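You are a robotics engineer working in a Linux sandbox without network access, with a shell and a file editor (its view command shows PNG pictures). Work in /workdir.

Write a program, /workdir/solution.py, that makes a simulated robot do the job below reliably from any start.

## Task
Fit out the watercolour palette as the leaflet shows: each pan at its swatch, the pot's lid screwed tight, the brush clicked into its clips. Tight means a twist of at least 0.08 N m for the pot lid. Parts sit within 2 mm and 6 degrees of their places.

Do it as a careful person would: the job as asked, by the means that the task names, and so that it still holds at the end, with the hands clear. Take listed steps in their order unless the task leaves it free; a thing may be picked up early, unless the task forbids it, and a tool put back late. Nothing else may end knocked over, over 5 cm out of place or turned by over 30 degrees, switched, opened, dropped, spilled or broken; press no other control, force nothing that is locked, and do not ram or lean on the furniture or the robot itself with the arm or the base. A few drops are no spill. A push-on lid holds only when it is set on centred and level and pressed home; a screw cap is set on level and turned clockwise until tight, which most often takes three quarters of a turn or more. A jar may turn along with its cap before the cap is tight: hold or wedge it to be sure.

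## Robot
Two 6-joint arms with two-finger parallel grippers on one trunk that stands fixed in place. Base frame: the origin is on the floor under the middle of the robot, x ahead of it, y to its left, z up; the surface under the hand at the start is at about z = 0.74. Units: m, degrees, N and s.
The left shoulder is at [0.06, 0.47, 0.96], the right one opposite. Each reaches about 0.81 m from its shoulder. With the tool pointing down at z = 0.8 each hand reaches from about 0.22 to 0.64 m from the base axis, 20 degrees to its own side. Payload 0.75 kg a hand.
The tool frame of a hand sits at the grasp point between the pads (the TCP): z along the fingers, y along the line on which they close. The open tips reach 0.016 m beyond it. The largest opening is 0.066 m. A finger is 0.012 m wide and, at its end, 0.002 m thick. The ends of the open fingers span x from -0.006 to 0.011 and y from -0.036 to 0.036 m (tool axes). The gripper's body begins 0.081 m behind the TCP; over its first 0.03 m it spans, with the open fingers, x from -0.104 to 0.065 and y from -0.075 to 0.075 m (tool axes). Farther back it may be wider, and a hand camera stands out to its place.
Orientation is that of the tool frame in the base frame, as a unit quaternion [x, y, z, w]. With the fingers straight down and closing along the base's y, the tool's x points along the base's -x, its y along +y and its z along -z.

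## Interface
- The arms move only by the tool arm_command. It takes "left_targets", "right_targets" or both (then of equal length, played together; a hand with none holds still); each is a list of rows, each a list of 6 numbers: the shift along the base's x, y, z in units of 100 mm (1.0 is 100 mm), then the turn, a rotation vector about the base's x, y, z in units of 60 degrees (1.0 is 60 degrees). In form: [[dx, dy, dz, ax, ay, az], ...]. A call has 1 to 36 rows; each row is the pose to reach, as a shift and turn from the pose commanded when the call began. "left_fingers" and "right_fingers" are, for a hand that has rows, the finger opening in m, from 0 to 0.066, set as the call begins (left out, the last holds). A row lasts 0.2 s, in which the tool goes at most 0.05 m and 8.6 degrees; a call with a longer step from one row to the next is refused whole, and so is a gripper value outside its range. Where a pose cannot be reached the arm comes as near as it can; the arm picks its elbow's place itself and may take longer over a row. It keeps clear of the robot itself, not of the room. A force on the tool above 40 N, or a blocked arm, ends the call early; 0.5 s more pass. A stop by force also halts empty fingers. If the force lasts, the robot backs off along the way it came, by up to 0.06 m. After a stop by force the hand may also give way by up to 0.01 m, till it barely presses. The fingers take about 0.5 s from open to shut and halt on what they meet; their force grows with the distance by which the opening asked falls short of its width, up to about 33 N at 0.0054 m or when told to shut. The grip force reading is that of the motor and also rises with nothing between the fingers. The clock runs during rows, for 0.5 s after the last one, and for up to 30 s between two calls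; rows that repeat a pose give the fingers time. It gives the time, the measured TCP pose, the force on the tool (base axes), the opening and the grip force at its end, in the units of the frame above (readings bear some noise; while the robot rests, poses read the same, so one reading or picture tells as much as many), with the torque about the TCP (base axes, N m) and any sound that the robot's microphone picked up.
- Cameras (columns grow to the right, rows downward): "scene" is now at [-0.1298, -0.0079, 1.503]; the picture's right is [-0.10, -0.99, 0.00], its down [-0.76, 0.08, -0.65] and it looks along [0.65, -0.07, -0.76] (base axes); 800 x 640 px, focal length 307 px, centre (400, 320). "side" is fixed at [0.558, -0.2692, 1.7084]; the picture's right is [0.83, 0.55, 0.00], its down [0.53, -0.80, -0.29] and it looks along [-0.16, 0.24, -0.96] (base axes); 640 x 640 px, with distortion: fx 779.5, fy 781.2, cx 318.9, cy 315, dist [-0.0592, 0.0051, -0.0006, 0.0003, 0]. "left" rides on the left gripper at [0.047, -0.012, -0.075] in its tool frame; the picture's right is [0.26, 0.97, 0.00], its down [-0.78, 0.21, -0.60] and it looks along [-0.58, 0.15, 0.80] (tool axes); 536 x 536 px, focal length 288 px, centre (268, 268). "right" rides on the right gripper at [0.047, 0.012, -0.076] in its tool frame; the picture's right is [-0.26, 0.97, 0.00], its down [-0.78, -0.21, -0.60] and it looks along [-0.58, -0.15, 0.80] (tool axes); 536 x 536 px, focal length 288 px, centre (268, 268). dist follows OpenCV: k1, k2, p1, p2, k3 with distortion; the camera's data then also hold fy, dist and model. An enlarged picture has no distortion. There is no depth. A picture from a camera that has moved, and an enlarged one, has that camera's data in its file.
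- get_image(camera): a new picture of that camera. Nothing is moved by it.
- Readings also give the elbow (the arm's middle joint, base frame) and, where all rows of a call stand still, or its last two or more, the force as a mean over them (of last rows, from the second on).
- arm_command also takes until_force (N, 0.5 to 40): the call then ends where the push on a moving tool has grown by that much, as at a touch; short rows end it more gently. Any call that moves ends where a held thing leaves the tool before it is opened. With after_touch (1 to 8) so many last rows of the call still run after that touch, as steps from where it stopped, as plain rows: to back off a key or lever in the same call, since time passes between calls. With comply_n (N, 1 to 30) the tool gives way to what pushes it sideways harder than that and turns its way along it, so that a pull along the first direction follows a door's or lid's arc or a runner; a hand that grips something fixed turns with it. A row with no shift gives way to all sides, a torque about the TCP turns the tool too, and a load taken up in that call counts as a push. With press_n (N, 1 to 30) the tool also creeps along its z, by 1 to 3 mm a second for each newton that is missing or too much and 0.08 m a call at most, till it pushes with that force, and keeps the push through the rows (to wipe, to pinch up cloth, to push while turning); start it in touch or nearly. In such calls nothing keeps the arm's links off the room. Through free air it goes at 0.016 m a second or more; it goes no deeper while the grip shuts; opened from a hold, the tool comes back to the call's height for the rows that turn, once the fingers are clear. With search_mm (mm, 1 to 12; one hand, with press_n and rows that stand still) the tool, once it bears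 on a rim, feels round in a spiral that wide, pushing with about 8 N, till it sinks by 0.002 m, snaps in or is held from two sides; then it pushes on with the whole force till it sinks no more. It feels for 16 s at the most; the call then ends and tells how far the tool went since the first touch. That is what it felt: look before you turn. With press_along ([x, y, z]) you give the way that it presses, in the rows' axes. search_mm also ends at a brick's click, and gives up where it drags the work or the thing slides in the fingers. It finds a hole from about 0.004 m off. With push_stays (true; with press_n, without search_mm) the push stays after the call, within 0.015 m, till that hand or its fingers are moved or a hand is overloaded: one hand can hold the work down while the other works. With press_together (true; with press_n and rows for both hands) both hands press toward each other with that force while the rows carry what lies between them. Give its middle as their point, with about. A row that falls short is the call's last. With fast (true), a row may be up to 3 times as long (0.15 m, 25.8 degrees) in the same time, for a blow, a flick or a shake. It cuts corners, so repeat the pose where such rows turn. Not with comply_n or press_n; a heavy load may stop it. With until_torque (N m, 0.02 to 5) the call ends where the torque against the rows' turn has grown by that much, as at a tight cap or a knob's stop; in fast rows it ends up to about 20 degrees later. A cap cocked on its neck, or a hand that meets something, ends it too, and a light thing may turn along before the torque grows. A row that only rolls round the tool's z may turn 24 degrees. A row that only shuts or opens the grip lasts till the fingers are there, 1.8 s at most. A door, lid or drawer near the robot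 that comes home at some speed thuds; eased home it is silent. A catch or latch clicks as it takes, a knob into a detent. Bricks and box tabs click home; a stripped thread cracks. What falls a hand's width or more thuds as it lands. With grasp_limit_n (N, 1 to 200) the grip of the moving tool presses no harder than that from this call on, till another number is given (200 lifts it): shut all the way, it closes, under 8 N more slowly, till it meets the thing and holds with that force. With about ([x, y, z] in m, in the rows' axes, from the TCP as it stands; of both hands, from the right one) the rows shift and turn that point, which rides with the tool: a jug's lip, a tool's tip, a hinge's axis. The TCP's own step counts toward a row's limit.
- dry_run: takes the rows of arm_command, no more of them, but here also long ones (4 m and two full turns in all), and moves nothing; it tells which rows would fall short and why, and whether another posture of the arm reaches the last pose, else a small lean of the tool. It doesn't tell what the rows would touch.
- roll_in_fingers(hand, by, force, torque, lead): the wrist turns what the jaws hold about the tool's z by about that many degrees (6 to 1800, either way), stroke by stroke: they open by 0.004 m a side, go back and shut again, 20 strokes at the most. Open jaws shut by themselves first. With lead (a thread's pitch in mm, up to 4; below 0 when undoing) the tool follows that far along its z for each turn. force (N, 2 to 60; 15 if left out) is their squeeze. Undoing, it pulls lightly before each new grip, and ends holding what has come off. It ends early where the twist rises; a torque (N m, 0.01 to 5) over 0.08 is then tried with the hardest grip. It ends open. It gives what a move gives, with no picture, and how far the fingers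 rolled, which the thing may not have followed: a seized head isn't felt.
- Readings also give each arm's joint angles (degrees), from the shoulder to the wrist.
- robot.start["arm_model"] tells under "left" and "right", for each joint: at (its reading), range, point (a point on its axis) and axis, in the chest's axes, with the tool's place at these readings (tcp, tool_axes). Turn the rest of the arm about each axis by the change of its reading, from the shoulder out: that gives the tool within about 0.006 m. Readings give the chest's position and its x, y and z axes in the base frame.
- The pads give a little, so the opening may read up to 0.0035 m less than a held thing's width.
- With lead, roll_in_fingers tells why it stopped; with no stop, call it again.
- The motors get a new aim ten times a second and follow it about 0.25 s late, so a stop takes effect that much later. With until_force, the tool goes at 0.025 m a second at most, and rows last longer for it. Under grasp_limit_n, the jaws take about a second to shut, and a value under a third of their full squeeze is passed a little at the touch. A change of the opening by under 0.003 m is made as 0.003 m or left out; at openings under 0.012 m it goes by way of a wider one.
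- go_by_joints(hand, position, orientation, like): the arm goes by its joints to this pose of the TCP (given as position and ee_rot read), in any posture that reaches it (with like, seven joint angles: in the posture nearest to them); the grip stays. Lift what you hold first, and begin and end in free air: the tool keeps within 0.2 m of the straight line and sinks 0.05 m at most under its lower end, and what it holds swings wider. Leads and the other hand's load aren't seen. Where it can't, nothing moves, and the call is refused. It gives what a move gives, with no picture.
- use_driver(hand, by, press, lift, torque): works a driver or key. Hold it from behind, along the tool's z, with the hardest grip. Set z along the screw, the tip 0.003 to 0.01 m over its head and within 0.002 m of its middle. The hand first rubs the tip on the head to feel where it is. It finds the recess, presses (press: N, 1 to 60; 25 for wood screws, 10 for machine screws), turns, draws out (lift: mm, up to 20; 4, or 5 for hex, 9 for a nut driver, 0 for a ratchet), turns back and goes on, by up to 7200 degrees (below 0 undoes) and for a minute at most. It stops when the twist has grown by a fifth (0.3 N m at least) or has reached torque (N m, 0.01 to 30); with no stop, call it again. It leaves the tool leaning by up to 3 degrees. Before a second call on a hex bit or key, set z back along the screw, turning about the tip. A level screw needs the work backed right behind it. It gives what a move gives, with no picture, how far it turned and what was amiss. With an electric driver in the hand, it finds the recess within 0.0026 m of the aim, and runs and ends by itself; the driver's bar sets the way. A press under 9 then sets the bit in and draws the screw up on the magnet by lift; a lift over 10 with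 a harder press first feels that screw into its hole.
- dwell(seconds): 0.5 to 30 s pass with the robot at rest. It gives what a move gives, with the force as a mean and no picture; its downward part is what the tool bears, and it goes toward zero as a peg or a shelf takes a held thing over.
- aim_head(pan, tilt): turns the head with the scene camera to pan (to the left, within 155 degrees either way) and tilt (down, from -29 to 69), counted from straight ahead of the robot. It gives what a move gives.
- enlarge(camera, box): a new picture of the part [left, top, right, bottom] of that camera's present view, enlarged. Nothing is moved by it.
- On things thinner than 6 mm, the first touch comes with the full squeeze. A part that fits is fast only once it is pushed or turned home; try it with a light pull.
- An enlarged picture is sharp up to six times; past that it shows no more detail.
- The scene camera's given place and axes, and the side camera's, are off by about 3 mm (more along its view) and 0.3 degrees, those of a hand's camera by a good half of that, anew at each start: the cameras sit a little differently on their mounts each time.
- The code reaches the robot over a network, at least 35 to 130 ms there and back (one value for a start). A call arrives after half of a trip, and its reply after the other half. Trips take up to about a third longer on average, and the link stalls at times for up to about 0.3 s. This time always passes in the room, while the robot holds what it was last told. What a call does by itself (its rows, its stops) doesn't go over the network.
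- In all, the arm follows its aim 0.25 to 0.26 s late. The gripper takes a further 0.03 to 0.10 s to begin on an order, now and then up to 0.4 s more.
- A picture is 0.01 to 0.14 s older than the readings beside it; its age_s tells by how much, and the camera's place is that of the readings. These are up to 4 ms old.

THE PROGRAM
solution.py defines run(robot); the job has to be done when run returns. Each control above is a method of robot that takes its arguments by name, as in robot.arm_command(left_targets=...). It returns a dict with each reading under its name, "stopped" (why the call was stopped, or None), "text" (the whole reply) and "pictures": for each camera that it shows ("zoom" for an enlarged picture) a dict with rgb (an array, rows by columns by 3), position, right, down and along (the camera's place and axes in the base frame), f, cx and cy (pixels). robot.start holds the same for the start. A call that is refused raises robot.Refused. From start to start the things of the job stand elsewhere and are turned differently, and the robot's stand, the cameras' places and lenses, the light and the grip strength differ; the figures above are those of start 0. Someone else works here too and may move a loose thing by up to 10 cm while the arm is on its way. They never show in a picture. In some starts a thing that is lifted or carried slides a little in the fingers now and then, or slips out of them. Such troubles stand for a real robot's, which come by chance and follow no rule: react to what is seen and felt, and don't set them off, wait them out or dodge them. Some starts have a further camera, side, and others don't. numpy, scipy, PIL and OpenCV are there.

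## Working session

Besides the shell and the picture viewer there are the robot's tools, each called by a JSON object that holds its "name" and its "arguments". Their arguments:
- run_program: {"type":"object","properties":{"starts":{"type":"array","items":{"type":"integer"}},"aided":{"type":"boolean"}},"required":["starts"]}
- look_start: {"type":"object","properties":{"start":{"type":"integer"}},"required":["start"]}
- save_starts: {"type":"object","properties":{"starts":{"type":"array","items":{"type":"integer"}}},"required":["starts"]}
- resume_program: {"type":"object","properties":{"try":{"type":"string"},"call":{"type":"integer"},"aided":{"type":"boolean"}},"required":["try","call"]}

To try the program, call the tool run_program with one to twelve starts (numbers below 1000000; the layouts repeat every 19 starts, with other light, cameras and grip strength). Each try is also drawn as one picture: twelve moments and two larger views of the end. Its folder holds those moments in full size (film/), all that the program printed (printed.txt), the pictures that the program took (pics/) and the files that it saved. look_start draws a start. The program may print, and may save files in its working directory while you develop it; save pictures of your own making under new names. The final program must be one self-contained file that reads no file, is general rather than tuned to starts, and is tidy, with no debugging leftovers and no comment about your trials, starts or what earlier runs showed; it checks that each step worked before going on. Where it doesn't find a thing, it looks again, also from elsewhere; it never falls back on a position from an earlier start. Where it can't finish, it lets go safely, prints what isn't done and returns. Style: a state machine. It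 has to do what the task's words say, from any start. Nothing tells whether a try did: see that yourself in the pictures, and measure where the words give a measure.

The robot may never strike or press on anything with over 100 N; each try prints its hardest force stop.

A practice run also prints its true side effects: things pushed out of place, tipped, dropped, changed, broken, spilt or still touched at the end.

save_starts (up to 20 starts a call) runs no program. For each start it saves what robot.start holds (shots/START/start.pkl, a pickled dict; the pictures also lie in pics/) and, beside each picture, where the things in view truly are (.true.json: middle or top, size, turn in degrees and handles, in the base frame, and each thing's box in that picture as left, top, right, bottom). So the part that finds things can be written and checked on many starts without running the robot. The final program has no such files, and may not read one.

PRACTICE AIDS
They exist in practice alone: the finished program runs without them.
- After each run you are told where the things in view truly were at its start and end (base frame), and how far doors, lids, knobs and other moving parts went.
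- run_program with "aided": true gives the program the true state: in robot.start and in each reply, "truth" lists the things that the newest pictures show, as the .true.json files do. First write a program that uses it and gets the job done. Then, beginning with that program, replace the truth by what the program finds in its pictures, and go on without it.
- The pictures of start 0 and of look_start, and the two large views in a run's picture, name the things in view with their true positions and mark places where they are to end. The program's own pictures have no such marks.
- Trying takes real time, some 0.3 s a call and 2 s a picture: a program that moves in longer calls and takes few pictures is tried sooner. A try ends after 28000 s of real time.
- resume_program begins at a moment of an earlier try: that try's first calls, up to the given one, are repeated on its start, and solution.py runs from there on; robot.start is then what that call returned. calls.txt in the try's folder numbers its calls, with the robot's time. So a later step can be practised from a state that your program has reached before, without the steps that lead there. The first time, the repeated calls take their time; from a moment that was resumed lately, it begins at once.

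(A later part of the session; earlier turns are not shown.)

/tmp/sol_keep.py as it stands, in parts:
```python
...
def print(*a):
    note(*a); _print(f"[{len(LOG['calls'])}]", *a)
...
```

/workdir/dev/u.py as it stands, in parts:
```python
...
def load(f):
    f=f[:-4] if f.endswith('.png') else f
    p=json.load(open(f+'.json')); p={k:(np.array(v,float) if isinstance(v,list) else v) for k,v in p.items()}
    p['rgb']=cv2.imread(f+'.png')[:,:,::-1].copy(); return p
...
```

```bash
cd /workdir && cat src/20_vision.py src/40_bench.py src/50_plan.py
```

```text
# ---------------------------------------------------------------- pictures

class Shot:
    """A picture, the pose of its camera, and a mask of what the robot or a part hides in it."""

    def __init__(self, picture, pose=None, camera="scene"):
        self.rgb, self.camera = picture["rgb"].astype(np.float32), camera
        self.focal = picture["f"]
        self.centre = np.array([picture["cx"], picture["cy"]])
        axes = np.stack([picture["right"], picture["down"], picture["along"]], 1)
        given = frame(Rotation.from_matrix(axes).as_matrix(), picture["position"])
        self.pose = given if pose is None else pose
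        self.hidden = np.zeros(self.rgb.shape[:2], np.uint8)
        self.hidden[:3] = self.hidden[-3:] = self.hidden[:, :3] = self.hidden[:, -3:] = 1

    def project(self, points):
        local = (points - self.pose[:3, 3]) @ self.pose[:3, :3]
        return local[..., :2] / np.maximum(local[..., 2:], 1e-4) * self.focal + self.centre

    def hide(self, points, margin=2):
        hull = cv2.convexHull(np.clip(self.project(points), -9000, 9000).astype(np.int32))
        cv2.fillConvexPoly(self.hidden, hull, 1)
        cv2.polylines(self.hidden, [hull], True, 1, 2 * margin + 1)

    def shows(self, pixels):
        height, width = self.hidden.shape
        columns = np.clip(pixels[..., 0], 0, width - 1).astype(int)
        rows = np.clip(pixels[..., 1], 0, height - 1).astype(int)
        return self.hidden[rows, columns] == 0

    def sample(self, pixels):
        pixels = np.clip(pixels - 0.5, -9, 9000).astype(np.float32)
        return cv2.remap(self.rgb, pixels[..., 0], pixels[..., 1], cv2.INTER_LINEAR,
                         borderMode=cv2.BORDER_REPLICATE)

    def colour(self, pose, points):
        """Median colour at these points of a thing, or None where too few of them show."""
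        pixels = self.project(apply(pose, points))
        pixels = pixels[self.shows(pixels)]
        return np.median(self.sample(pixels[None])[0], 0) if len(pixels) > 0.2 * len(points) else None

    def from_above(self, pose, half, step):
        """The picture laid onto the xy plane of a pose: colours (rows are y) and where they show."""
        x, y = np.meshgrid(*[np.arange(-round(h / step), round(h / step) + 1) * step for h in half])
        pixels = self.project(apply(pose, np.stack([x, y, 0 * x], -1)))
        return self.sample(pixels), self.shows(pixels)

    def edges_near(self, pixels, normals, signs, reach):
        """Offsets along the normals to the strongest edge of the right sign, and which were found."""
        steps = np.arange(-reach - 2, reach + 2.01, 0.5)
        line = pixels[:, None] + normals[:, None] * steps[:, None]
        along = normals[:, None, ::-1] * [1, -1]
        profile = sum(self.sample(line + along * k) for k in (-1, 0, 1)) / 3
        slope = 2 * gaussian_filter1d(profile, 1.5, axis=1, order=1)
        strength = norm(slope, axis=2) * (slope.sum(2) * signs[:, None] >= 0)
        score = np.sqrt(strength) * np.exp(-0.5 * (steps / reach) ** 2) * self.shows(line)
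        score[:, 1:-1] *= (strength[:, 1:-1] >= strength[:, 2:]) & (strength[:, 1:-1] >= strength[:, :-2])
        score[:, :4] = score[:, -4:] = 0
        best, index = score.argmax(1).clip(1, len(steps) - 2), np.arange(len(pixels))
        before, peak, after = (strength[index, best + k] for k in (-1, 0, 1))
        fraction = np.clip(0.5 * (before - after) / np.minimum(before - 2 * peak + after, -1e-6), -1, 1)
        return steps[best] + 0.5 * fraction, (score[index, best] > 0) & (peak > 7)


class Fit:
    """The pose of a shape that best explains its edges in a picture, starting from a guess.

    info is what the picture alone tells about the pose; support is the share of the edge points in
    view that lie on an edge, and seen the share of all its edge points that are in view.
    """

    def __init__(self, shot, shape, guess, covariance, reaches=(6, 4, 2.5, 1.5), start=None):
        self.pose = guess if start is None else start
        self.info, self.support, self.seen = np.zeros((6, 6)), 0.0, 0.0
        prior, bloom = np.diag(np.r_[np.zeros(6), 1 / 0.3 ** 2]), 0.2
        prior[:6, :6] = inv(covariance)
        points, tangents, signs = shape.edges(apply(inv(self.pose), shot.pose[:3, 3]), reaches[0] > 8)
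        for reach in reaches:
            pixels = shot.project(apply(self.pose, points))
            along = shot.project(apply(self.pose, points + tangents * 1e-4)) - pixels
            normals = along[:, ::-1] * [1, -1] / (norm(along, axis=1)[:, None] + 1e-12)
            visible = shot.shows(pixels)
            self.seen = visible.mean()
            offsets, found = shot.edges_near(pixels, normals, signs, reach)
            found &= visible
            if found.sum() < 8:
                self.support = 0.0
                return
            local, normal, sign = points[found], normals[found], signs[found]
            target = pixels[found] + normal * offsets[found, None]
            moved = [shot.project(apply(self.pose @ twist(step), local)) for step in np.eye(6) * 1e-5]
            jacobian = np.stack([((m - pixels[found]) * normal).sum(1) / 1e-5 for m in moved] + [-sign], 1)
            noise = (0.2 * reach) ** 2 * max(1.0, found.sum() / 25)
            for _ in range(4):
                error = ((target - shot.project(apply(self.pose, local))) * normal).sum(1) + bloom * sign
                weighted = jacobian.T / (noise * (1 + (error / (0.25 * reach)) ** 2))
                off = np.r_[untwist(inv(guess) @ self.pose), bloom - 0.2]
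                step = np.linalg.solve(weighted @ jacobian + prior, weighted @ error - prior @ off)
                self.pose, bloom = self.pose @ twist(step[:6]), bloom + step[6]
        info = weighted @ jacobian
        self.info = info[:6, :6] - np.outer(info[:6, 6], info[6, :6]) / (info[6, 6] + prior[6, 6])
        self.support = (abs(error) < 0.8).sum() / visible.sum()

    @property
    def score(self):
        return self.support * np.sqrt(self.seen)


def best_fit(shot, shape, guess, covariance, starts, reaches=(8, 5, 3, 2, 1.5)):
    """The best of the fits from several starting poses; a near perfect one ends the search."""
    fits = []
    for start in starts:
        fits.append(Fit(shot, shape, guess, covariance, reaches, start))
        if fits[-1].support > 0.93:
            return fits[-1]
    return max(fits, key=lambda fit: fit.score)


def matches(shot, shape, centre, half, count):
    """Level poses in a box round a point at which the shape's top face matches edges in the picture."""
    step = 2 * MM if shape is PALETTE else MM
    image, shown = shot.from_above(shift(*centre), half, step)
    image = cv2.GaussianBlur(image, (0, 0), 0.7)
    dx, dy = (cv2.Sobel(image, -1, *order, scale=1 / 8) for order in ((1, 0), (0, 1)))
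    weight = cv2.erode(shown.astype(np.uint8), np.ones((5, 5))) / ((dx ** 2 + dy ** 2).sum(2) + 8.0 ** 2)
    fields = (dx ** 2 - dy ** 2).sum(2) * weight, (2 * dx * dy).sum(2) * weight
    points, tangents, _ = shape.top.arrays()
    radius = norm(points[:, :2], axis=1).max()
    size = int(radius / step) + 2
    yaws = np.arange(0, 2 * np.pi / shape.symmetry, 2 * step / radius) if shape.symmetry else np.zeros(1)
    best, best_yaw = np.full(shown.shape, -1.0), np.zeros(shown.shape)
    for yaw in yaws:
        cells = np.rint(apply(turn(Z, yaw), points)[:, :2] / step).astype(int) + size
        angles = 2 * (np.arctan2(tangents[:, 1], tangents[:, 0]) + yaw)
        score = 0
        for field, part in zip(fields, (np.cos(angles), np.sin(angles))):
            kernel = np.zeros((2 * size + 1,) * 2, np.float32)
            np.add.at(kernel, (cells[:, 1], cells[:, 0]), -part / len(points))
            score = score + cv2.filter2D(field, -1, kernel, borderType=cv2.BORDER_CONSTANT)
        best_yaw[score > best] = yaw
        best = np.maximum(best, score)
    peaks = np.argwhere(best == maximum_filter(best, 11))
    peaks = peaks[np.argsort(-best[tuple(peaks.T)])[:count]]
    middle = np.array(shown.shape) // 2
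    return [flat(*(centre + np.r_[(peak - middle)[::-1] * step, 0]), best_yaw[tuple(peak)]) for peak in peaks]


def brush_matches(shot, centre, half):
    """Level poses at which the brush would cover a long red streak, one of their ends meeting."""
    image, shown = shot.from_above(shift(*centre), half, MM)
    red, green, blue = cv2.GaussianBlur(image, (0, 0), 1).transpose(2, 0, 1)
    mask = (shown & (red - green > 0.22 * red + 5 + 2 * np.maximum(green - blue, 0))).astype(np.uint8)
    count, labels = cv2.connectedComponents(cv2.morphologyEx(mask, cv2.MORPH_CLOSE, np.ones((5, 5))))
    poses = []
    for label in 1 + np.flatnonzero(np.bincount(labels.ravel())[1:] > 150):
        cells = (np.argwhere(labels == label) - np.array(shown.shape) // 2)[:, ::-1] * MM + centre[:2]
        middle = cells.mean(0)
        length, width = np.linalg.svd(cells - middle, full_matrices=False)[2]
        if np.ptp(cells @ length) > 45 * MM and np.std(cells @ width) < 4 * MM:
            for way in (length, -length):
                along = (cells - middle) @ way
                for x in (along.max() - 52 * MM, along.min() + 80 * MM):
                    poses.append(flat(*(middle + x * way), centre[2], np.arctan2(way[1], way[0])))
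    return poses


def looks_right(shot, shape, pose):
    """Whether a thing whose edges fit also has the shape's colours."""
    face = shot.colour(pose, shape.face)
    if face is None:
        return False
    white = np.percentile(shot.rgb[::4, ::4].mean(2), 98)
    if shape is BRUSH:
        ferrule = shot.colour(pose, BRUSH.ferrule)
        return face[0] > 1.2 * face[1] and (ferrule is None or ferrule[1] - ferrule[2] > 0.15 * ferrule[0])
    if shape is LID:
        return face.mean() < 0.7 * white and np.ptp(face) < 0.15 * white
    return shape is not DISH or face.min() > 0.5 * white


def search(shot, shape, centre, half, count):
    """Fits of the things of this shape that lie in a box round a point, the best first."""
    centre = np.asarray(centre)
    guesses = brush_matches(shot, centre, half) if shape is BRUSH else matches(shot, shape, centre, half, count)
    fits = [Fit(shot, shape, guess, spread(3, 1, 0.5, 4), (5, 3, 2, 1.5, 1.5)) for guess in guesses]
    kept = []
    for fit in sorted(fits, key=lambda fit: -fit.score):
        alone = all(norm(fit.pose[:2, 3] - other.pose[:2, 3]) > 15 * MM for other in kept)
        if alone and fit.support > 0.68 and fit.seen > 0.4 and looks_right(shot, shape, fit.pose):
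            kept.append(fit)
    return kept


def paint_misfit(colour, swatch):
    """How badly a paint matches a swatch, allowing for other light and some glare."""
    terms = np.vstack([np.c_[swatch, np.ones(3)], [30, 0], [0, 0.2]])
    wanted = np.r_[colour, 30, 0]
    return norm(terms @ np.linalg.lstsq(terms, wanted, rcond=None)[0] - wanted)


# ---------------------------------------------------------------- the bench

BASE_PLATE = prism(box(100, 600, 80), 740, 835)


class Part:
    """A part, with its seat in the palette's frame, and its pose while it lies loose and is known."""

    def __init__(self, name, shape, x, y, z, swatch=None):
        self.name, self.shape, self.swatch = name, shape, swatch
        self.seat = shift(x * MM, y * MM, z * MM)
        self.pose = None
        self.tried = self.placed = False


class Bench:
    """What is known of the table: the palette, the parts, and the height of all that is in the way."""
    MIDDLE, HALF = np.array([0.44, -0.04]), np.array([0.30, 0.52])

    def __init__(self):
        self.pans = [Part(f"pan {k + 1}", PAN, x, -2, 7.7, k) for k, x in enumerate(PALETTE.columns)]
        self.pot, self.lid = Part("pot", POT, 75, -58, 33.2), Part("lid", LID, 75, -58, 38)
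        self.brush = Part("brush", BRUSH, 0, -96, 2.8)
        self.parts = self.pans + [Part("mixing dish", DISH, -50, -54, 10.2), self.pot, self.lid, self.brush]
        self.palette = None
        self.swatches = {}
        self.clutter = self.heights = None

    def seat(self, part):
        return self.palette @ part.seat

    def where(self, part):
        return self.seat(part) if part.placed else part.pose

    def off_seat(self, part, pose):
        """How far a pose is from the part's seat, sideways and upwards."""
        off = apply(inv(self.seat(part)), pose[:3, 3])
        return norm(off[:2]), off[2]

    def on_palette(self, pose):
        return (abs(apply(inv(self.palette), pose[:3, 3])[:2]) < [0.115, 0.105]).all()

    def on_neck(self, lid_pose, highest=5.5 * MM):
        sideways, height = self.off_seat(self.lid, lid_pose)
        return self.pot.placed and sideways < 6 * MM and height < highest

    def hide_placed(self, shot, but=None):
        """Mask the placed parts, except one and what that one covers."""
        for part in self.parts:
            if part.placed and part is not but and not (part is self.pot and but is self.lid):
                shot.hide(apply(self.seat(part), part.shape.body))

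    # colours

    def note_swatches(self, shot, palette):
        """Keep the swatches' colours as this camera shows them."""
        colours = self.swatches.setdefault(shot.camera, list(self.swatches.get("scene", [None] * 8)))
        for k, points in enumerate(PALETTE.swatches):
            colour = shot.colour(palette, points)
            colours[k] = colours[k] if colour is None else colour

    def misfits(self, shot, pose, points=PAN.face):
        """How much worse than its best match a paint matches each swatch."""
        colour = shot.colour(pose, points)
        if colour is None:
            return np.zeros(8)
        swatches = self.swatches.get(shot.camera, self.swatches["scene"])
        misfits = np.array([paint_misfit(colour, swatch) for swatch in swatches])
        return misfits - misfits.min()

    # finding things

    def lying(self, shot, shape, centre, half, count):
        """Fits of the things of this shape that lie on the table or on the palette, the best first."""
        fits = [fit for level in shape.levels for fit in search(shot, shape, (*centre, level), half, count)
                if not self.on_palette(fit.pose)]
        if (abs(self.palette[:2, 3] - centre) < np.add(half, 0.15)).all():
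            level = shape.levels[-1] + PALETTE_TOP - TABLE
            fits += [fit for fit in search(shot, shape, (*self.palette[:2, 3], level), (0.15, 0.15), 3)
                     if self.on_palette(fit.pose) and fit.support > 0.8]
        return sorted(fits, key=lambda fit: -fit.score)

    def forget_gone(self, shot):
        """Forget the loose parts whose places the picture shows without them."""
        for part in self.parts:
            if not part.placed and part.pose is not None:
                fit = Fit(shot, part.shape, part.pose, spread(3, 1, 0.5, 2), (5, 3, 2, 1.5))
                if fit.seen > 0.6 and fit.support < 0.65:
                    part.pose = None

    def at_seat(self, shot, part):
        """The part's pose if the picture shows it at its seat, else None."""
        fit = Fit(shot, part.shape, self.seat(part), spread(2, 1, 0.5, 2), (5, 3, 2, 1.5))
        there = fit.support > 0.62 and self.off_seat(part, fit.pose)[0] < 4 * MM
        painted = part.shape is not PAN or self.misfits(shot, fit.pose)[part.swatch] < 8
        return fit.pose if there and painted and looks_right(shot, part.shape, fit.pose) else None

    def register(self, shot, centre, half):
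        """Find the missing parts that a picture shows at their seats or in a box round a point."""
        for part in self.parts:
            if self.where(part) is None and part.tried:
                part.pose = self.at_seat(shot, part)
        for part in self.parts:
            if self.where(part) is not None:
                shot.hide(apply(self.where(part), part.shape.body))
        pans = [pan for pan in self.pans if self.where(pan) is None]
        if pans:
            fits = self.lying(shot, PAN, centre, half, len(pans) + 6)
            misfits = np.array([self.misfits(shot, fit.pose) for fit in fits]).reshape(-1, 8)
            misfits = misfits[:, [pan.swatch for pan in pans]]
            for row, column in zip(*linear_sum_assignment(np.minimum(misfits, 10))):
                if misfits[row, column] < 5:
                    pans[column].pose = fits[row].pose
        for part in self.parts[len(self.pans):]:
            fits = self.lying(shot, part.shape, centre, half, 4) if self.where(part) is None else []
            if fits:
                part.pose = fits[0].pose
                shot.hide(apply(part.pose, part.shape.body))

    # keeping clear

    def map_clutter(self, shot):
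        """Take what is neither bare table nor a known thing for low clutter, or far back for the leaflet."""
        shot.hide(apply(self.palette, PALETTE.body), 4)
        for part in self.parts:
            if self.where(part) is not None:
                shot.hide(apply(self.where(part), part.shape.body), 4)
        odd = []
        for level in (PALETTE_TOP, TABLE):
            image, shown = shot.from_above(shift(*self.MIDDLE, level), self.HALF, MM)
            red, green, blue = cv2.GaussianBlur(image, (0, 0), 1.2).transpose(2, 0, 1)
            blueness = (blue - red) / (blue + red + 1)
            odd.append(shown * (np.median(blueness[shown]) - blueness))
        paper = (odd[1] > 0.04) & (green > np.median(green[shown]))
        paper[:, :self.cells([0.57, 0])[1]] = False
        behind = np.cumsum(cv2.morphologyEx(paper.astype(np.uint8), cv2.MORPH_OPEN, np.ones((9, 5))), 1) > 0
        leaflet = behind * 0.012 + np.cumsum(behind, 1) * MM / np.tan(20 * DEG)
        self.clutter = (TABLE + np.maximum(leaflet, 0.015 * (np.minimum(*odd) > 0.08))).astype(np.float32)

    def cells(self, points):
        cells = np.rint((np.asarray(points)[..., :2] - self.MIDDLE + self.HALF) / MM).astype(int)
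        cells = np.clip(cells, 0, np.rint(2 * self.HALF / MM).astype(int))
        return cells[..., 1], cells[..., 0]

    def map_heights(self, but=None):
        """Heights of all but one part: as they are, with a narrow margin, and with a wide one."""
        bodies = [BASE_PLATE, apply(self.palette, PALETTE.shelf), apply(self.palette, PALETTE.insert)]
        bodies += [apply(self.where(part), part.shape.body) for part in self.parts
                   if part is not but and self.where(part) is not None]
        heights = self.clutter.copy()
        for body in sorted(bodies, key=lambda body: body[:, 2].max()):
            hull = cv2.convexHull(np.stack(self.cells(body)[::-1], 1).astype(np.int32))
            cv2.fillConvexPoly(heights, hull, float(body[:, 2].max()))
        self.heights = [heights, cv2.dilate(heights, np.ones((7, 7))), cv2.dilate(heights, np.ones((25, 25))) + 0.01]

    def overlap(self, points, margin):
        """By how many millimetres these points dip into the heights."""
        return max(0.0, (self.heights[margin][self.cells(points)] - points[:, 2]).max() / MM)

    def crowding(self, tool, gap):
        """0 where the hand has room, growing as it comes close to things or into them."""
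        tips, rest = (apply(tool, points) for points in Fingers.hull(gap))
        return (3 * max(0, self.overlap(tips, 0) - 3) + 0.4 * max(0, self.overlap(tips, 1) - 3)
                + 3 * self.overlap(rest, 0) + 0.15 * self.overlap(rest, 2))


# ---------------------------------------------------------------- planning

HOVER = 0.035
TAKING_ROOM, LEAVING_ROOM = 0.009, 0.006


class Hold:
    """One way for an arm to hold a part. A positive lean brings the hand camera over the part.

    grip is the tool's pose in the part's frame.
    """

    def __init__(self, arm, shape, lean, crosswise):
        self.arm, self.shape, self.crosswise = arm, shape, crosswise
        tool = turn(Z, (shape.heading + 90 * crosswise) * DEG) @ DOWN @ turn(Y, lean * DEG)
        lowest = apply(tool, Fingers.finger(1, 0))[:, 2].min()
        contact = apply(tool, [0 if shape is LID else Fingers.pad, 0, Fingers.tip - 3 * MM])
        self.grip = shift(shape.hold_x - contact[0], -contact[1], -shape.depth - lowest) @ tool
        self.width = shape.size[0 if crosswise else 1]
        self.cost = (lean / (30 if lean > 0 else 20)) ** 2

    def best_at(self, bench, pose, room=TAKING_ROOM):
        """The cost of using this hold on a part at that pose, and the variant of the pose that gives it."""
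        costs = []
        for variant in self.shape.variants:
            tool = pose @ variant @ self.grip
            cost = self.arm.strain(tool) + self.arm.strain(shift(z=HOVER) @ tool) + tilt_of(variant) / (15 * DEG)
            costs.append(cost + bench.crowding(tool, self.width + room) if cost < np.inf else cost)
        return min(costs), self.shape.variants[np.argmin(costs)]


class Route:
    """Take the part, turned by one variant, and bring it to its seat, turned by another, or to a spot."""

    def __init__(self, cost, hold, taken, seated=None, spot=None):
        self.cost, self.hold, self.taken, self.seated, self.spot = cost, hold, taken, seated, spot


class Planner:
    """The routes for one part. kept is the hold that an arm already has on it."""

    def __init__(self, bench, arms, part, kept):
        self.bench, self.shape = bench, part.shape
        bench.map_heights(but=part)
        holds = [Hold(arm, part.shape, lean, crosswise) for arm in arms for lean in part.shape.leans
                 for crosswise in range(1 + (part.shape is PAN))]
        if kept:
            self.takes = {kept: (0.0, None)}
        else:
            self.takes = {hold: hold.best_at(bench, levelled(part.pose)) for hold in holds}
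        self.seats = {hold: hold.best_at(bench, bench.seat(part), LEAVING_ROOM)
                      for hold in holds + [kept] if hold and not hold.crosswise}

    def direct(self):
        return [Route(hold.cost + cost + self.seats[hold][0], hold, taken, self.seats[hold][1])
                for hold, (cost, taken) in self.takes.items() if hold in self.seats]

    def relayed(self):
        """Routes by way of a spot on the table, for where no one hold suits both ends."""
        firsts, seconds = (sorted(ends, key=lambda hold: hold.cost + ends[hold][0])[:3]
                           for ends in (self.takes, self.seats))
        yaws = np.arange(0, 360 / self.shape.symmetry, 30) * DEG if self.shape.symmetry else [0]
        routes = []
        for spot, yaw in itertools.product(self.free_spots({firsts[0].arm, seconds[0].arm}), yaws):
            pose = spot @ turn(Z, yaw)
            onward = min(hold.cost + hold.best_at(self.bench, pose)[0] + self.seats[hold][0] for hold in seconds)
            for hold in firsts:
                cost, variant = hold.best_at(self.bench, pose)
                cost += 4 + min(onward, 1000) + hold.cost + self.takes[hold][0]
                routes.append(Route(cost, hold, self.takes[hold][1], spot=pose @ variant))
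        return routes

    def free_spots(self, arms):
        """Some free places on the table that these arms reach easily."""
        def awkwardness(spot):
            reach = max(abs(norm(spot[:2, 3] - arm.shoulder[:2]) - 0.4) for arm in arms)
            return reach + 2 * max(0, 0.29 - spot[0, 3])

        radius = norm(self.shape.size[:2]) / 2 / MM
        footprint = np.vstack([prism(ring(r), 11, 11) for r in np.linspace(1, radius, 4)])
        spots = [shift(x, y, self.shape.levels[-1]) for x in np.arange(0.25, 0.56, 0.02)
                 for y in np.arange(-0.32, 0.33, 0.02) if not self.bench.overlap(footprint + [x, y, TABLE], 2)]
        return sorted(spots, key=awkwardness)[:12]


def views(bench, arm, point):
    """Poses from which the arm's camera sees a point on the table well, the easiest first."""
    costs = []
    for heading, lean in itertools.product(range(0, 360, 30), (0, 15, -15, -30)):
        tool = flat(*point, heading * DEG) @ DOWN @ turn(Y, lean * DEG) @ shift(0.05, 0, -0.17)
        cost = arm.strain(tool) + (lean / 30) ** 2 + 30 * max(0, 0.2 - (tool @ arm.mount)[0, 3])
        if cost < np.inf:
            costs.append((cost + bench.crowding(tool, WIDE_OPEN), len(costs), tool))
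    return [tool for _, _, tool in sorted(costs)]
```

View /workdir/runs/026_start20/a_right.png

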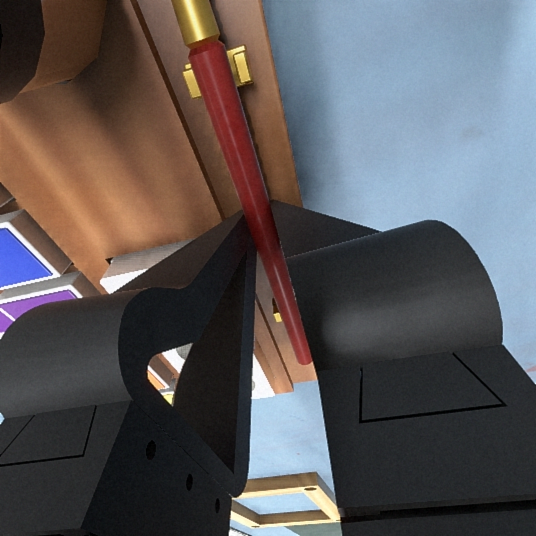

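```bash
cd /workdir && ls runs | tail -12; ls runs/026_start20 runs/026_start20/pics; cat solution.py; cat dev/n.sh; cat build.sh; cat dev/debug.py
```

```text
021_start6
021_start9
022_start0
022_start9
023_start0
023_start9
024_start0
025_start19
025_start20
025_start27
025_start30
026_start20
runs/026_start20:
a_right.png
a_zoom.png
calls.txt
film
film.png
pics
printed.txt
solution.py

runs/026_start20/pics:
413_right.json
413_right.png
415_scene.json
415_scene.png
416_zoom.json
416_zoom.png
import numpy as np, cv2
def run(robot):
    def save(n, p): cv2.imwrite(n + ".png", p["rgb"][:, :, ::-1])
    r = robot.get_image(camera="right"); save("a_right", r["pictures"]["right"])
    for t in r["truth"]["things"] if isinstance(r["truth"], dict) else r["truth"]:
        if "brush" in t["name"] or "palette" in t["name"]: print({k: v for k, v in t.items() if k != "box"})
    r = robot.aim_head(pan=-4, tilt=60)
    p = robot.get_image(camera="scene")["pictures"]["scene"]
    d = np.array([0.335, -0.03, 0.76]) - p["position"]
    u, v = p["cx"] + p["f"] * (d @ p["right"]) / (d @ p["along"]), p["cy"] + p["f"] * (d @ p["down"]) / (d @ p["along"])
    save("a_zoom", robot.enlarge(camera="scene", box=[int(u - 60), int(v - 48), int(u + 60), int(v + 48)])["pictures"]["zoom"])
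#!/bin/sh
# n.sh RUN pattern
for r in /workdir/runs/$1*; do echo "== $(basename $r)"; grep -E "$2" $r/notes.txt | sed 's/  */ /g' | cut -c1-${3:-130}; done
#!/bin/sh
# ./build.sh final  -> clean program;  ./build.sh [extra files] -> with the practice wrapper
cd /workdir
if [ "$1" = final ]; then cat src/*.py | grep -v -E '(^ +note\(|# note\($)' > solution.py; else cat src/*.py dev/debug.py "$@" > solution.py; fi
python3 -c "import solution"


# ======== practice only ========
import pickle, traceback, sys, time
np.set_printoptions(precision=2, suppress=True, linewidth=200)
LOG = dict(calls=[], fits=[], notes=[])
CUR = {}
_call = Link.call
def _dcall(self, name, **a):
    r = _call(self, name, **a)
    job = CUR.get("job")
    e = dict(n=len(LOG["calls"]) + 1, name=name, args=a, state=CUR.get("state"), fn=[f.name for f in traceback.extract_stack()[-7:-1]],
             res={k: v for k, v in r.items() if k != "pictures"})
    if job:
        e["arms"] = {m.hand: dict(pose=m.pose, wish=m.true_pose(m.wish, m.errors), q=m.joints, qw=m.wish, aim=m.aim, bias=m.bias.copy(), load=m.load, errors=m.errors, in_hand=m.in_hand, held=m.held and m.held.name) for m in job.arms}
    LOG["calls"].append(e)
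    return r
Link.call = _dcall
_best = best_fit
def best_fit(shot, shape, guess, *a, **k):
    f = _best(shot, shape, guess, *a, **k)
    LOG["fits"].append(dict(n=len(LOG["calls"]), shape=type(shape).__name__, cam=shot.pose, pose=f.pose, guess=guess, support=f.support, seen=f.seen,
                            hidden=np.packbits(shot.hidden), fn=traceback.extract_stack()[-2].name, info=f.info, cov=a[0]))
    return f
def note(*a):
    LOG["notes"].append(f"[{len(LOG['calls'])}] " + " ".join(str(x) for x in a))
_print = print
def print(*a):
    note(*a); _print(f"[{len(LOG['calls'])}]", *a)
def _wrap(name):
    f = getattr(Job, name)
    def g(self):
        CUR["state"] = name; CUR["job"] = self
        r = f(self)
        if name == "plan":
            p = self.route
            note("plan", self.part.name, p.hold.arm.hand, f"lean {np.degrees(np.arcsin(p.hold.grip[2, 0])):.0f} x{p.hold.crosswise} cost {p.cost:.1f}", self.part.pose[:3, 3] * 1000 if self.part.pose is not None else None, "relay" if p.spot is not None else "")
        if name == "survey":
            note("survey missing", [p.name for p in self.bench.parts if p.pose is None and not p.placed])
        return r
    setattr(Job, name, g)
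for _s in State:
    if hasattr(Job, _s.name.lower()): _wrap(_s.name.lower())
_run = run
def run(robot):
    try:
        _run(robot)
    except Exception:
        _print(traceback.format_exc()[-900:])
    finally:
        pickle.dump(LOG, open("log.pkl", "wb")); open("notes.txt", "w").write("\n".join(LOG["notes"]) + "\n")
```

View /workdir/runs/026_start20/a_zoom.png

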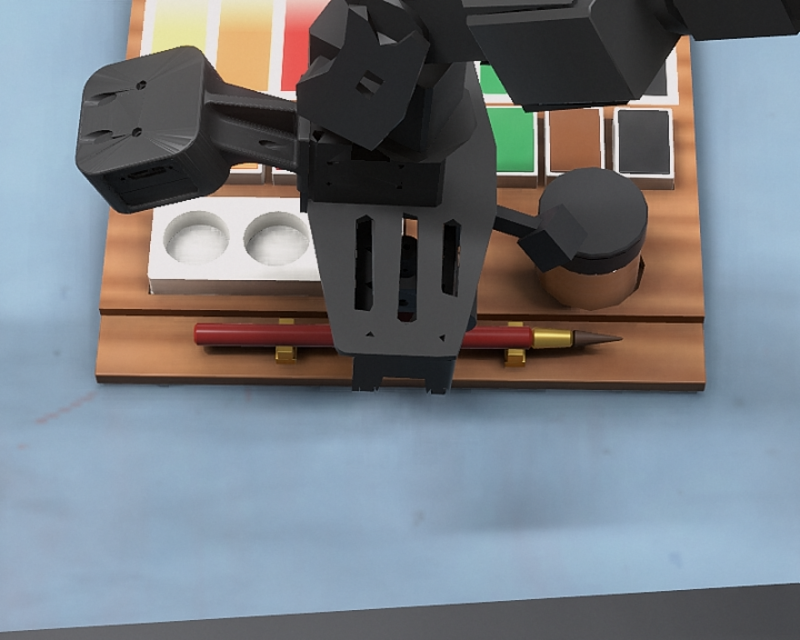

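```bash
cd /workdir && dev/n.sh 025_start20 "touch|press|in hand brush|plan brush|snap" 150 | head -70; dev/n.sh 025_start19 "touch|press|in hand brush|plan brush|snap" 150;  dev/n.sh 025_start27 "touch|press|in hand brush|plan brush|snap" 150
```

```text
== 025_start20
[341] plan brush right lean 0 x0 cost 0.0 [ 297.37 -287.05 752.48] 
[351] in hand brush 0.93 0.41 [-0.53 -0.14 -0.83 0.01 1.78 -0.05]
[353] in hand brush 0.93 0.41 [-0.29 0.14 -0.73 -0. 1.26 0.06]
[363] touch [-1.09 0.13 -0.4 0.01 0.27 -0.14] 6.3 
[364] press 9 [-1.35 0.54 -1.29 0.17 0.44 -0.14] 12.2 
[365] press 12 [-1.37 0.55 -1.79 0.16 0.6 -0.22] 14.4 
[366] press 15 [-1.39 0.49 -1.88 0.32 0.76 -0.14] 19.5 
[367] press 18 [-1.41 0.48 -1.88 0.24 0.84 -0.23] 22.9 
[368] press 21 [-1.44 0.51 -1.88 0.4 1.01 -0.23] 27.6 
[371] in hand brush 1.00 0.39 [-0.18 -0.08 -0.87 0.01 1.65 -0.22]
[381] touch [-1.57 1.16 -1.13 0.23 0.41 -0.07] 11.9 
[384] in hand brush 0.96 0.38 [-0.16 0.16 -0.44 -0. 0.98 0.02]
[395] touch [-1.34 0.85 -1.51 0.06 0.27 -0.21] 8.3 
[398] in hand brush 1.00 0.36 [-0.1 0.1 -0.26 -0.06 0.79 -0.79]
[409] touch [-0.97 0.04 0.05 0.05 0.06 0.14] 9.7 
[410] press 9 [-0.88 0.15 0.05 0.05 0.06 0.14] 12.8 
[411] press 12 [-0.88 0.15 0.05 0.05 0.06 0.14] 15.8 
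[412] press 15 [-0.87 0.14 0.05 -0.02 -0.01 0.22] 16.6 
[413] press 18 [-0.88 0.24 0.05 -0.02 -0.01 0.22] 22.4 
[414] press 21 [-0.97 0.32 0.05 -0.1 -0.1 0.22] 24.3 
[417] in hand brush 1.00 0.35 [-0.07 0.03 -0.19 0.02 0.42 0.16]
[429] touch [-0.51 -0.18 -1.42 -0.03 0.06 -0.13] 9.5 
[430] press 9 [-0.5 -0.17 -1.42 0.05 -0.02 -0.13] 13.4 
[431] press 12 [-0.5 -0.07 -1.42 0.05 -0.02 -0.13] 17.2 
[432] press 15 [-0.58 0.01 -1.53 0.12 -0.25 -0.3 ] 20.8 
[433] press 18 [-0.63 0.07 -1.54 0.05 -0.66 -0.29] 23.1 
[434] press 21 [-0.73 0.06 -1.54 0.05 -0.66 -0.29] 26.5 
[437] in hand brush 0.96 0.35 [-0.13 0.07 -0.2 -0.06 0.74 -0.61]
[446] touch [-0.81 0.35 -1.8 -0.09 0.29 -0.4 ] 12.2 
[447] press 9 [-0.91 0.35 -1.7 0.06 0.3 -0.41] 15.4 
[448] press 12 [-0.9 0.44 -1.7 0.05 0.14 -0.57] 18.3 
[449] press 15 [-0.89 0.44 -1.7 0.13 0.06 -0.58] 21.2 
[450] press 18 [-0.99 0.43 -1.71 0.13 0.06 -0.58] 24.3 
[451] press 21 [-0.99 0.45 -1.7 0.3 0.06 -0.5 ] 26.3 
[454] in hand brush 0.96 0.35 [-0.24 0.15 -0.3 -0.03 1.37 -0.39]
[464] touch [-1.3 -0.52 -0.66 0.2 0.24 -0.45] 13.5 
[465] press 9 [-1.28 -0.53 -0.67 0.2 0.08 -0.45] 10.9 
[466] press 12 [-1.18 -0.52 -0.57 0.2 0.08 -0.45] 14.8 
[467] press 15 [-1.2 -0.5 -0.56 0.44 0.16 -0.46] 17.0 
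[468] press 18 [-1.2 -0.5 -0.56 0.44 0.16 -0.46] 20.4 
[469] press 21 [-1.18 -0.5 -0.57 0.45 -0. -0.38] 23.9 
[472] in hand brush 0.96 0.35 [-0.12 0. -0.12 -0.01 0.89 -0.16]
[480] touch [-0.81 0.25 1.81 -0.1 0.53 0.18] 14.9 
[481] press 9 [-0.8 0.26 1.81 -0.02 0.45 0.17] 14.2 
[482] press 12 [-0.8 0.26 1.91 -0.02 0.45 0.17] 14.8 
[483] press 15 [-0.79 0.26 1.91 0.06 0.37 0.16] 18.8 
[484] press 18 [-0.79 0.36 1.8 0.14 0.29 0.16] 23.2 
[485] press 21 [-0.88 0.36 1.8 0.23 0.21 0.31] 25.6 
[487] clip: the brush does not snap in
[493] plan brush right lean 0 x0 cost 0.0 None 
[495] in hand brush 0.96 0.35 [ 0.01 -0.01 0.19 0.02 -0.21 0.15]
[497] in hand brush 0.96 0.35 [-0. 0.05 -0.02 -0. 0.48 -0.04]
[509] touch [-1.27 -0.12 1.77 0.13 0.35 0.21] 12.8 
[510] press 9 [-1.19 -0.01 1.77 0.05 0.43 0.21] 12.2 
[511] press 12 [-1.19 -0.01 1.77 0.05 0.43 0.21] 16.0 
[512] press 15 [-1.18 -0. 1.77 0.14 0.36 0.28] 18.6 
[513] press 18 [-1.08 0.01 1.77 0.14 0.36 0.28] 21.7 
[514] press 21 [-1.09 0.11 1.77 0.14 0.36 0.28] 24.1 
[517] in hand brush 0.96 0.35 [-0.06 -0.01 -0.05 0.01 0.38 0.03]
[528] touch [-0.79 0.8 0.38 0.13 0.1 0.02] 9.4 
[529] press 9 [-0.79 0.89 0.28 0.05 0.02 0.03] 14.3 
[530] press 12 [-0.88 0.87 0.27 -0.03 -0.06 0.04] 15.7 
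[531] press 15 [-0.86 0.96 0.26 0.05 -0.3 0.03] 18.6 
[532] press 18 [-0.94 1.03 0.25 -0.1 -0.47 0.13] 22.0 
[533] press 21 [-0.93 1.02 0.25 -0.18 -0.55 0.14] 23.7 
[536] in hand brush 0.96 0.35 [-0.05 -0. -0.11 0.03 0.45 0.15]
[543] touch [-1.35 0.46 0.58 -0.02 0.38 0.14] 10.3 
[544] press 9 [-1.35 0.48 0.58 0.13 0.38 0.12] 11.4 
[545] press 12 [-1.25 0.49 0.58 0.13 0.38 0.12] 12.9 
== 025_start19
[288] plan brush right lean 0 x0 cost 0.0 [ 239.34 -185.2 751.9 ] 
[298] in hand brush 0.76 0.56 [ 0.04 -0.34 -0.61 0.01 1.4 -0.02]
[300] in hand brush 1.00 0.56 [ 0.04 -0.19 0.25 -0. -0.03 -0.14]
[307] touch [-0.22 0.74 -2.81 -0. -0.03 -0.06] 10.8 
[308] press 9 [-0.22 0.72 -2.92 -0.08 0.04 -0.06] 13.4 snap
== 025_start27
[489] plan brush right lean 10 x0 cost 0.2 [ 246.43 -300.24 752.83] 
[500] in hand brush 0.76 0.52 [ 1.34 -0.16 -0.58 -0.03 1.1 0.2 ]
[502] in hand brush 0.88 0.50 [-0.34 0.06 -0.49 -0.03 0.8 0.18]
[518] touch [ 0.24 -0.71 -0.46 0.01 -0.11 0.01] 10.8 snap
```

```bash
cd /workdir && cat runs/026_start20/printed.txt; for r in runs/0*; do if [ -f $r/notes.txt ] && grep -qE "touch|press" $r/notes.txt; then echo "== $r"; grep -E "touch|press" $r/notes.txt | sed 's/  */ /g' | cut -c1-110 | tail -n 14 | grep -v xxx | head -14; fi; done 2>/dev/null | grep -v "^$" | head -120
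```

```text
{'name': 'watercolour palette', 'centre': [0.428, -0.036, 0.748], 'size': [0.24, 0.22, 0.017], 'yaw': -95.0, 'tilt': 0, 'foot_top_z': [0.74, 0.757]}
{'name': 'travel brush', 'centre': [0.333, -0.031, 0.756], 'size': [0.168, 0.009, 0.009], 'yaw': -95.0, 'tilt': 23, 'foot_top_z': [0.75, 0.762]}
== runs/013_start2
[95] pressed [-1.16 -0.1 -6.22] roll 139 [-9.0, -8.9, 22.0] [-0.23, 0.72, 0.3] 0.033 None []
== runs/017_start0
[147] clip touch 3.0700261802873996
== runs/017_start2
[146] clip touch 1.9368398808610188
== runs/019_start0
[35] clip touch 3.914470770019607
== runs/019_start5
[38] clip touch 4.253320436054309
== runs/020_start0
[318] touch [-2.47 -0.34 0.88 0.14 0.34 0.08] 9.1 
== runs/025_start19
[307] touch [-0.22 0.74 -2.81 -0. -0.03 -0.06] 10.8 
[308] press 9 [-0.22 0.72 -2.92 -0.08 0.04 -0.06] 13.4 snap
== runs/025_start20
[1525] press 18 [-0.98 0.37 -1.77 0.47 0.02 0.02] 19.6 
[1526] press 21 [-0.98 0.37 -1.77 0.47 0.02 0.02] 22.5 
[1539] touch [-1.32 0.34 -0.73 0.17 0.22 0.22] 14.7 
[1540] press 9 [-1.31 0.23 -0.73 0.2 0.22 0.54] 11.0 
[1541] press 12 [-1.2 0.22 -0.73 0.04 0.22 0.55] 15.3 
[1542] press 15 [-1.3 0.32 -0.74 0.12 0.15 0.62] 18.3 
[1543] press 18 [-1.22 0.34 -0.73 0.2 0.23 0.62] 22.4 
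[1544] press 21 [-1.2 0.35 -0.73 0.37 0.06 0.69] 27.5 
[1555] touch [-1.08 0.78 -0.44 0.27 0.3 -0.19] 10.5 
[1556] press 9 [-1.08 0.78 -0.34 0.27 0.3 -0.19] 13.4 
[1557] press 12 [-1.09 0.88 -0.34 0.27 0.3 -0.19] 15.5 
[1558] press 15 [-1.08 0.88 -0.34 0.35 0.22 -0.19] 18.9 
[1559] press 18 [-1.08 0.88 -0.34 0.37 0.22 -0.03] 20.4 
[1560] press 21 [-0.98 0.89 -0.34 0.37 0.22 -0.03] 22.4 
== runs/025_start27
[518] touch [ 0.24 -0.71 -0.46 0.01 -0.11 0.01] 10.8 snap
```

```bash
cd /workdir && ls shots | head -30; python3 - <<'E'
import json,glob
for s in (0,1,20):
    for f in glob.glob(f'shots/{s}/pics/*scene.true.json')+glob.glob(f'shots/{s}/*scene.true.json'):
        d=json.load(open(f))
        for t in (d['things'] if isinstance(d,dict) else d):
            if 'brush' in t['name'] or 'rest' in t['name'] or 'box' in t['name'] or 'pal' in t['name']: print(s,t)
E
```

```text
0
1
10
11
12
13
14
15
16
17
18
2
3
4
5
6
7
8
9
0 {'name': 'watercolour palette', 'centre': [0.425, -0.052, 0.748], 'size': [0.24, 0.22, 0.017], 'yaw': -90.0, 'tilt': 0, 'foot_top_z': [0.74, 0.757], 'box': [356, 311, 441, 378]}
0 {'name': 'travel brush', 'centre': [0.239, -0.191, 0.752], 'size': [0.168, 0.009, 0.009], 'yaw': -101.0, 'tilt': 5, 'foot_top_z': [0.748, 0.757], 'box': [422, 388, 485, 395]}
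0 {'name': 'brush rest', 'centre': [0.24, -0.187, 0.746], 'size': [0.09, 0.022, 0.013], 'yaw': -101.0, 'tilt': 0, 'foot_top_z': [0.74, 0.753], 'box': [435, 388, 469, 399]}
1 {'name': 'watercolour palette', 'centre': [0.433, -0.043, 0.748], 'size': [0.24, 0.22, 0.017], 'yaw': -95.0, 'tilt': 0, 'foot_top_z': [0.74, 0.757], 'box': [391, 226, 497, 312]}
1 {'name': 'travel brush', 'centre': [0.299, -0.293, 0.752], 'size': [0.168, 0.009, 0.009], 'yaw': -80.0, 'tilt': 5, 'foot_top_z': [0.748, 0.757], 'box': [514, 319, 585, 326]}
1 {'name': 'brush rest', 'centre': [0.298, -0.289, 0.746], 'size': [0.09, 0.022, 0.013], 'yaw': -80.0, 'tilt': 0, 'foot_top_z': [0.74, 0.753], 'box': [528, 318, 569, 329]}
```

```bash
cd /workdir && python3 - <<'E'
import pickle,glob,os
for r in sorted(glob.glob('runs/0*')):
    f=r+'/log.pkl'
    if not os.path.exists(f): continue
    try: L=pickle.load(open(f,'rb'))
    except Exception as e: print(r,'ERR',e); continue
    calls=L['calls'] if isinstance(L,dict) else []
    out=[];last=None
    for c in calls:
        res=c.get('res',{})
        h=res.get('heard')
        if h and 'snap' in str(h): out.append(f"[{c['n']}] SNAP")
        t=res.get('truth')
        if t:
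            th=t['things'] if isinstance(t,dict) else t
            b=[x for x in th if 'travel brush' in x['name']]; p=[x for x in th if 'palette' in x['name']]
            if b and c.get('state') in('clip','pick','check','insert','inspect'):
                s=(tuple(b[0]['centre']),b[0]['tilt'],b[0]['yaw'])
                if s!=last: out.append(f"[{c['n']}]{c.get('state')} {s} pal {p[0]['centre'][:2] if p else ''}")
                last=s
    if any('SNAP' in o or 'clip' in o for o in out): print(r); print('\n'.join('   '+o for o in out[-9:]))
E
grep -n "arm_command\|get_image" runs/025_start20/calls.txt | sed -n '340,372p' | cut -c1-150
```

```text
runs/017_start0
   [141]clip ((0.328, -0.056, 0.763), 17, -88.0) pal [0.424, -0.053]
   [142]clip ((0.328, -0.056, 0.761), 17, -89.0) pal [0.424, -0.053]
   [143]clip ((0.329, -0.057, 0.76), 18, -89.0) pal [0.424, -0.053]
   [144]clip ((0.328, -0.056, 0.757), 22, -89.0) pal [0.424, -0.053]
   [145]clip ((0.329, -0.055, 0.756), 34, -90.0) pal [0.424, -0.053]
   [148]clip ((0.329, -0.055, 0.756), 33, -90.0) pal [0.424, -0.053]
   [152]clip ((0.329, -0.055, 0.756), 32, -90.0) pal [0.424, -0.054]
   [153]clip ((0.329, -0.056, 0.756), 32, -90.0) pal [0.424, -0.054]
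   [154]clip ((0.329, -0.056, 0.756), 23, -90.0) pal [0.424, -0.054]
runs/017_start2
   [141]clip ((0.383, -0.068, 0.757), 20, -92.0) pal [0.479, -0.067]
   [142]clip ((0.383, -0.068, 0.756), 21, -91.0) pal [0.479, -0.067]
   [143]clip ((0.383, -0.068, 0.756), 33, -91.0) pal [0.479, -0.067]
   [144]clip ((0.384, -0.067, 0.756), 33, -91.0) pal [0.479, -0.067]
   [145]clip ((0.384, -0.067, 0.756), 32, -92.0) pal [0.479, -0.067]
   [147]clip ((0.384, -0.067, 0.756), 32, -91.0) pal [0.479, -0.067]
   [149]clip ((0.383, -0.068, 0.756), 32, -91.0) pal [0.479, -0.067]
   [152]clip ((0.383, -0.068, 0.756), 33, -91.0) pal [0.479, -0.068]
   [153]clip ((0.384, -0.068, 0.756), 23, -91.0) pal [0.479, -0.068]
runs/018_start0
   [11]pick ((0.239, -0.191, 0.752), 5, -101.0) pal [0.425, -0.052]
   [18]pick ((0.239, -0.19, 0.752), 7, -101.0) pal [0.425, -0.052]
   [19]clip ((0.332, -0.059, 0.778), 7, -90.0) pal [0.425, -0.052]
   [21]clip ((0.331, -0.053, 0.763), 7, -90.0) pal [0.425, -0.052]
   [22]clip ((0.331, -0.055, 0.762), 7, -90.0) pal [0.425, -0.052]
runs/018_start2
   [11]pick ((0.268, -0.143, 0.752), 5, -77.0) pal [0.481, -0.067]
   [18]pick ((0.269, -0.141, 0.752), 8, -77.0) pal [0.481, -0.067]
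   [19]clip ((0.382, -0.067, 0.782), 8, -91.0) pal [0.481, -0.067]
   [21]clip ((0.384, -0.068, 0.764), 8, -92.0) pal [0.481, -0.067]
runs/019_start0
   [26]clip ((0.33, -0.054, 0.764), 11, -90.0) pal [0.425, -0.052]
   [27]clip ((0.328, -0.058, 0.762), 11, -90.0) pal [0.425, -0.052]
   [28]clip ((0.329, -0.058, 0.764), 11, -90.0) pal [0.425, -0.052]
   [29]clip ((0.329, -0.055, 0.764), 11, -90.0) pal [0.425, -0.052]
   [30]clip ((0.329, -0.058, 0.762), 11, -90.0) pal [0.425, -0.052]
   [31]clip ((0.33, -0.056, 0.76), 11, -90.0) pal [0.425, -0.052]
   [32]clip ((0.329, -0.056, 0.758), 12, -90.0) pal [0.425, -0.052]
   [33] SNAP
   [33]clip ((0.329, -0.056, 0.757), 25, -90.0) pal [0.425, -0.052]
runs/019_start5
   [29]clip ((0.346, -0.082, 0.764), 27, -100.0) pal [0.44, -0.095]
   [30]clip ((0.346, -0.082, 0.764), 26, -100.0) pal [0.44, -0.095]
   [31]clip ((0.346, -0.082, 0.763), 27, -100.0) pal [0.44, -0.095]
   [32]clip ((0.344, -0.084, 0.759), 26, -100.0) pal [0.44, -0.095]
   [33]clip ((0.344, -0.082, 0.758), 26, -100.0) pal [0.44, -0.095]
   [34]clip ((0.346, -0.081, 0.756), 23, -100.0) pal [0.44, -0.095]
   [37]clip ((0.345, -0.082, 0.756), 23, -100.0) pal [0.44, -0.095]
   [41] SNAP
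   [47]clip ((0.345, -0.082, 0.757), 23, -100.0) pal [0.44, -0.095]
runs/020_start0
   [311]clip ((0.326, -0.052, 0.762), 7, -90.0) pal [0.421, -0.048]
   [312]clip ((0.326, -0.051, 0.762), 7, -90.0) pal [0.421, -0.048]
   [313]clip ((0.326, -0.052, 0.76), 7, -90.0) pal [0.421, -0.048]
   [314]clip ((0.325, -0.053, 0.758), 7, -90.0) pal [0.421, -0.048]
   [315]clip ((0.326, -0.05, 0.756), 24, -90.0) pal [0.421, -0.048]
   [316]clip ((0.326, -0.05, 0.756), 23, -90.0) pal [0.421, -0.048]
   [319] SNAP
   [319]clip ((0.325, -0.051, 0.756), 23, -90.0) pal [0.421, -0.048]
   [320]clip ((0.325, -0.052, 0.757), 23, -90.0) pal [0.421, -0.048]
runs/025_start19
   [308] SNAP
runs/025_start27
   [518] SNAP
343:343 556.6 s arm_command
344:344 556.6 s get_image
345:345 557.7 s arm_command
346:346 558.7 s arm_command
347:347 558.8 s get_image
348:348 559.9 s arm_command
349:349 560.8 s arm_command
350:350 564.6 s arm_command
351:351 564.7 s get_image
352:352 565.8 s arm_command
353:353 565.8 s get_image
354:354 566.9 s arm_command
355:355 567.8 s arm_command
356:356 568.8 s arm_command
357:357 569.8 s arm_command
358:358 570.7 s arm_command
359:359 571.7 s arm_command
360:360 572.7 s arm_command
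361:361 573.6 s arm_command
362:362 574.6 s arm_command
363:363 575.6 s arm_command
364:364 576.5 s arm_command
365:365 577.5 s arm_command
366:366 578.5 s arm_command
367:367 579.4 s arm_command
368:368 580.4 s arm_command
369:369 581.4 s arm_command
370:370 582.3 s arm_command
371:371 582.4 s get_image
372:372 583.6 s arm_command
373:373 584.5 s arm_command
374:374 585.5 s arm_command
375:375 586.5 s arm_command
```

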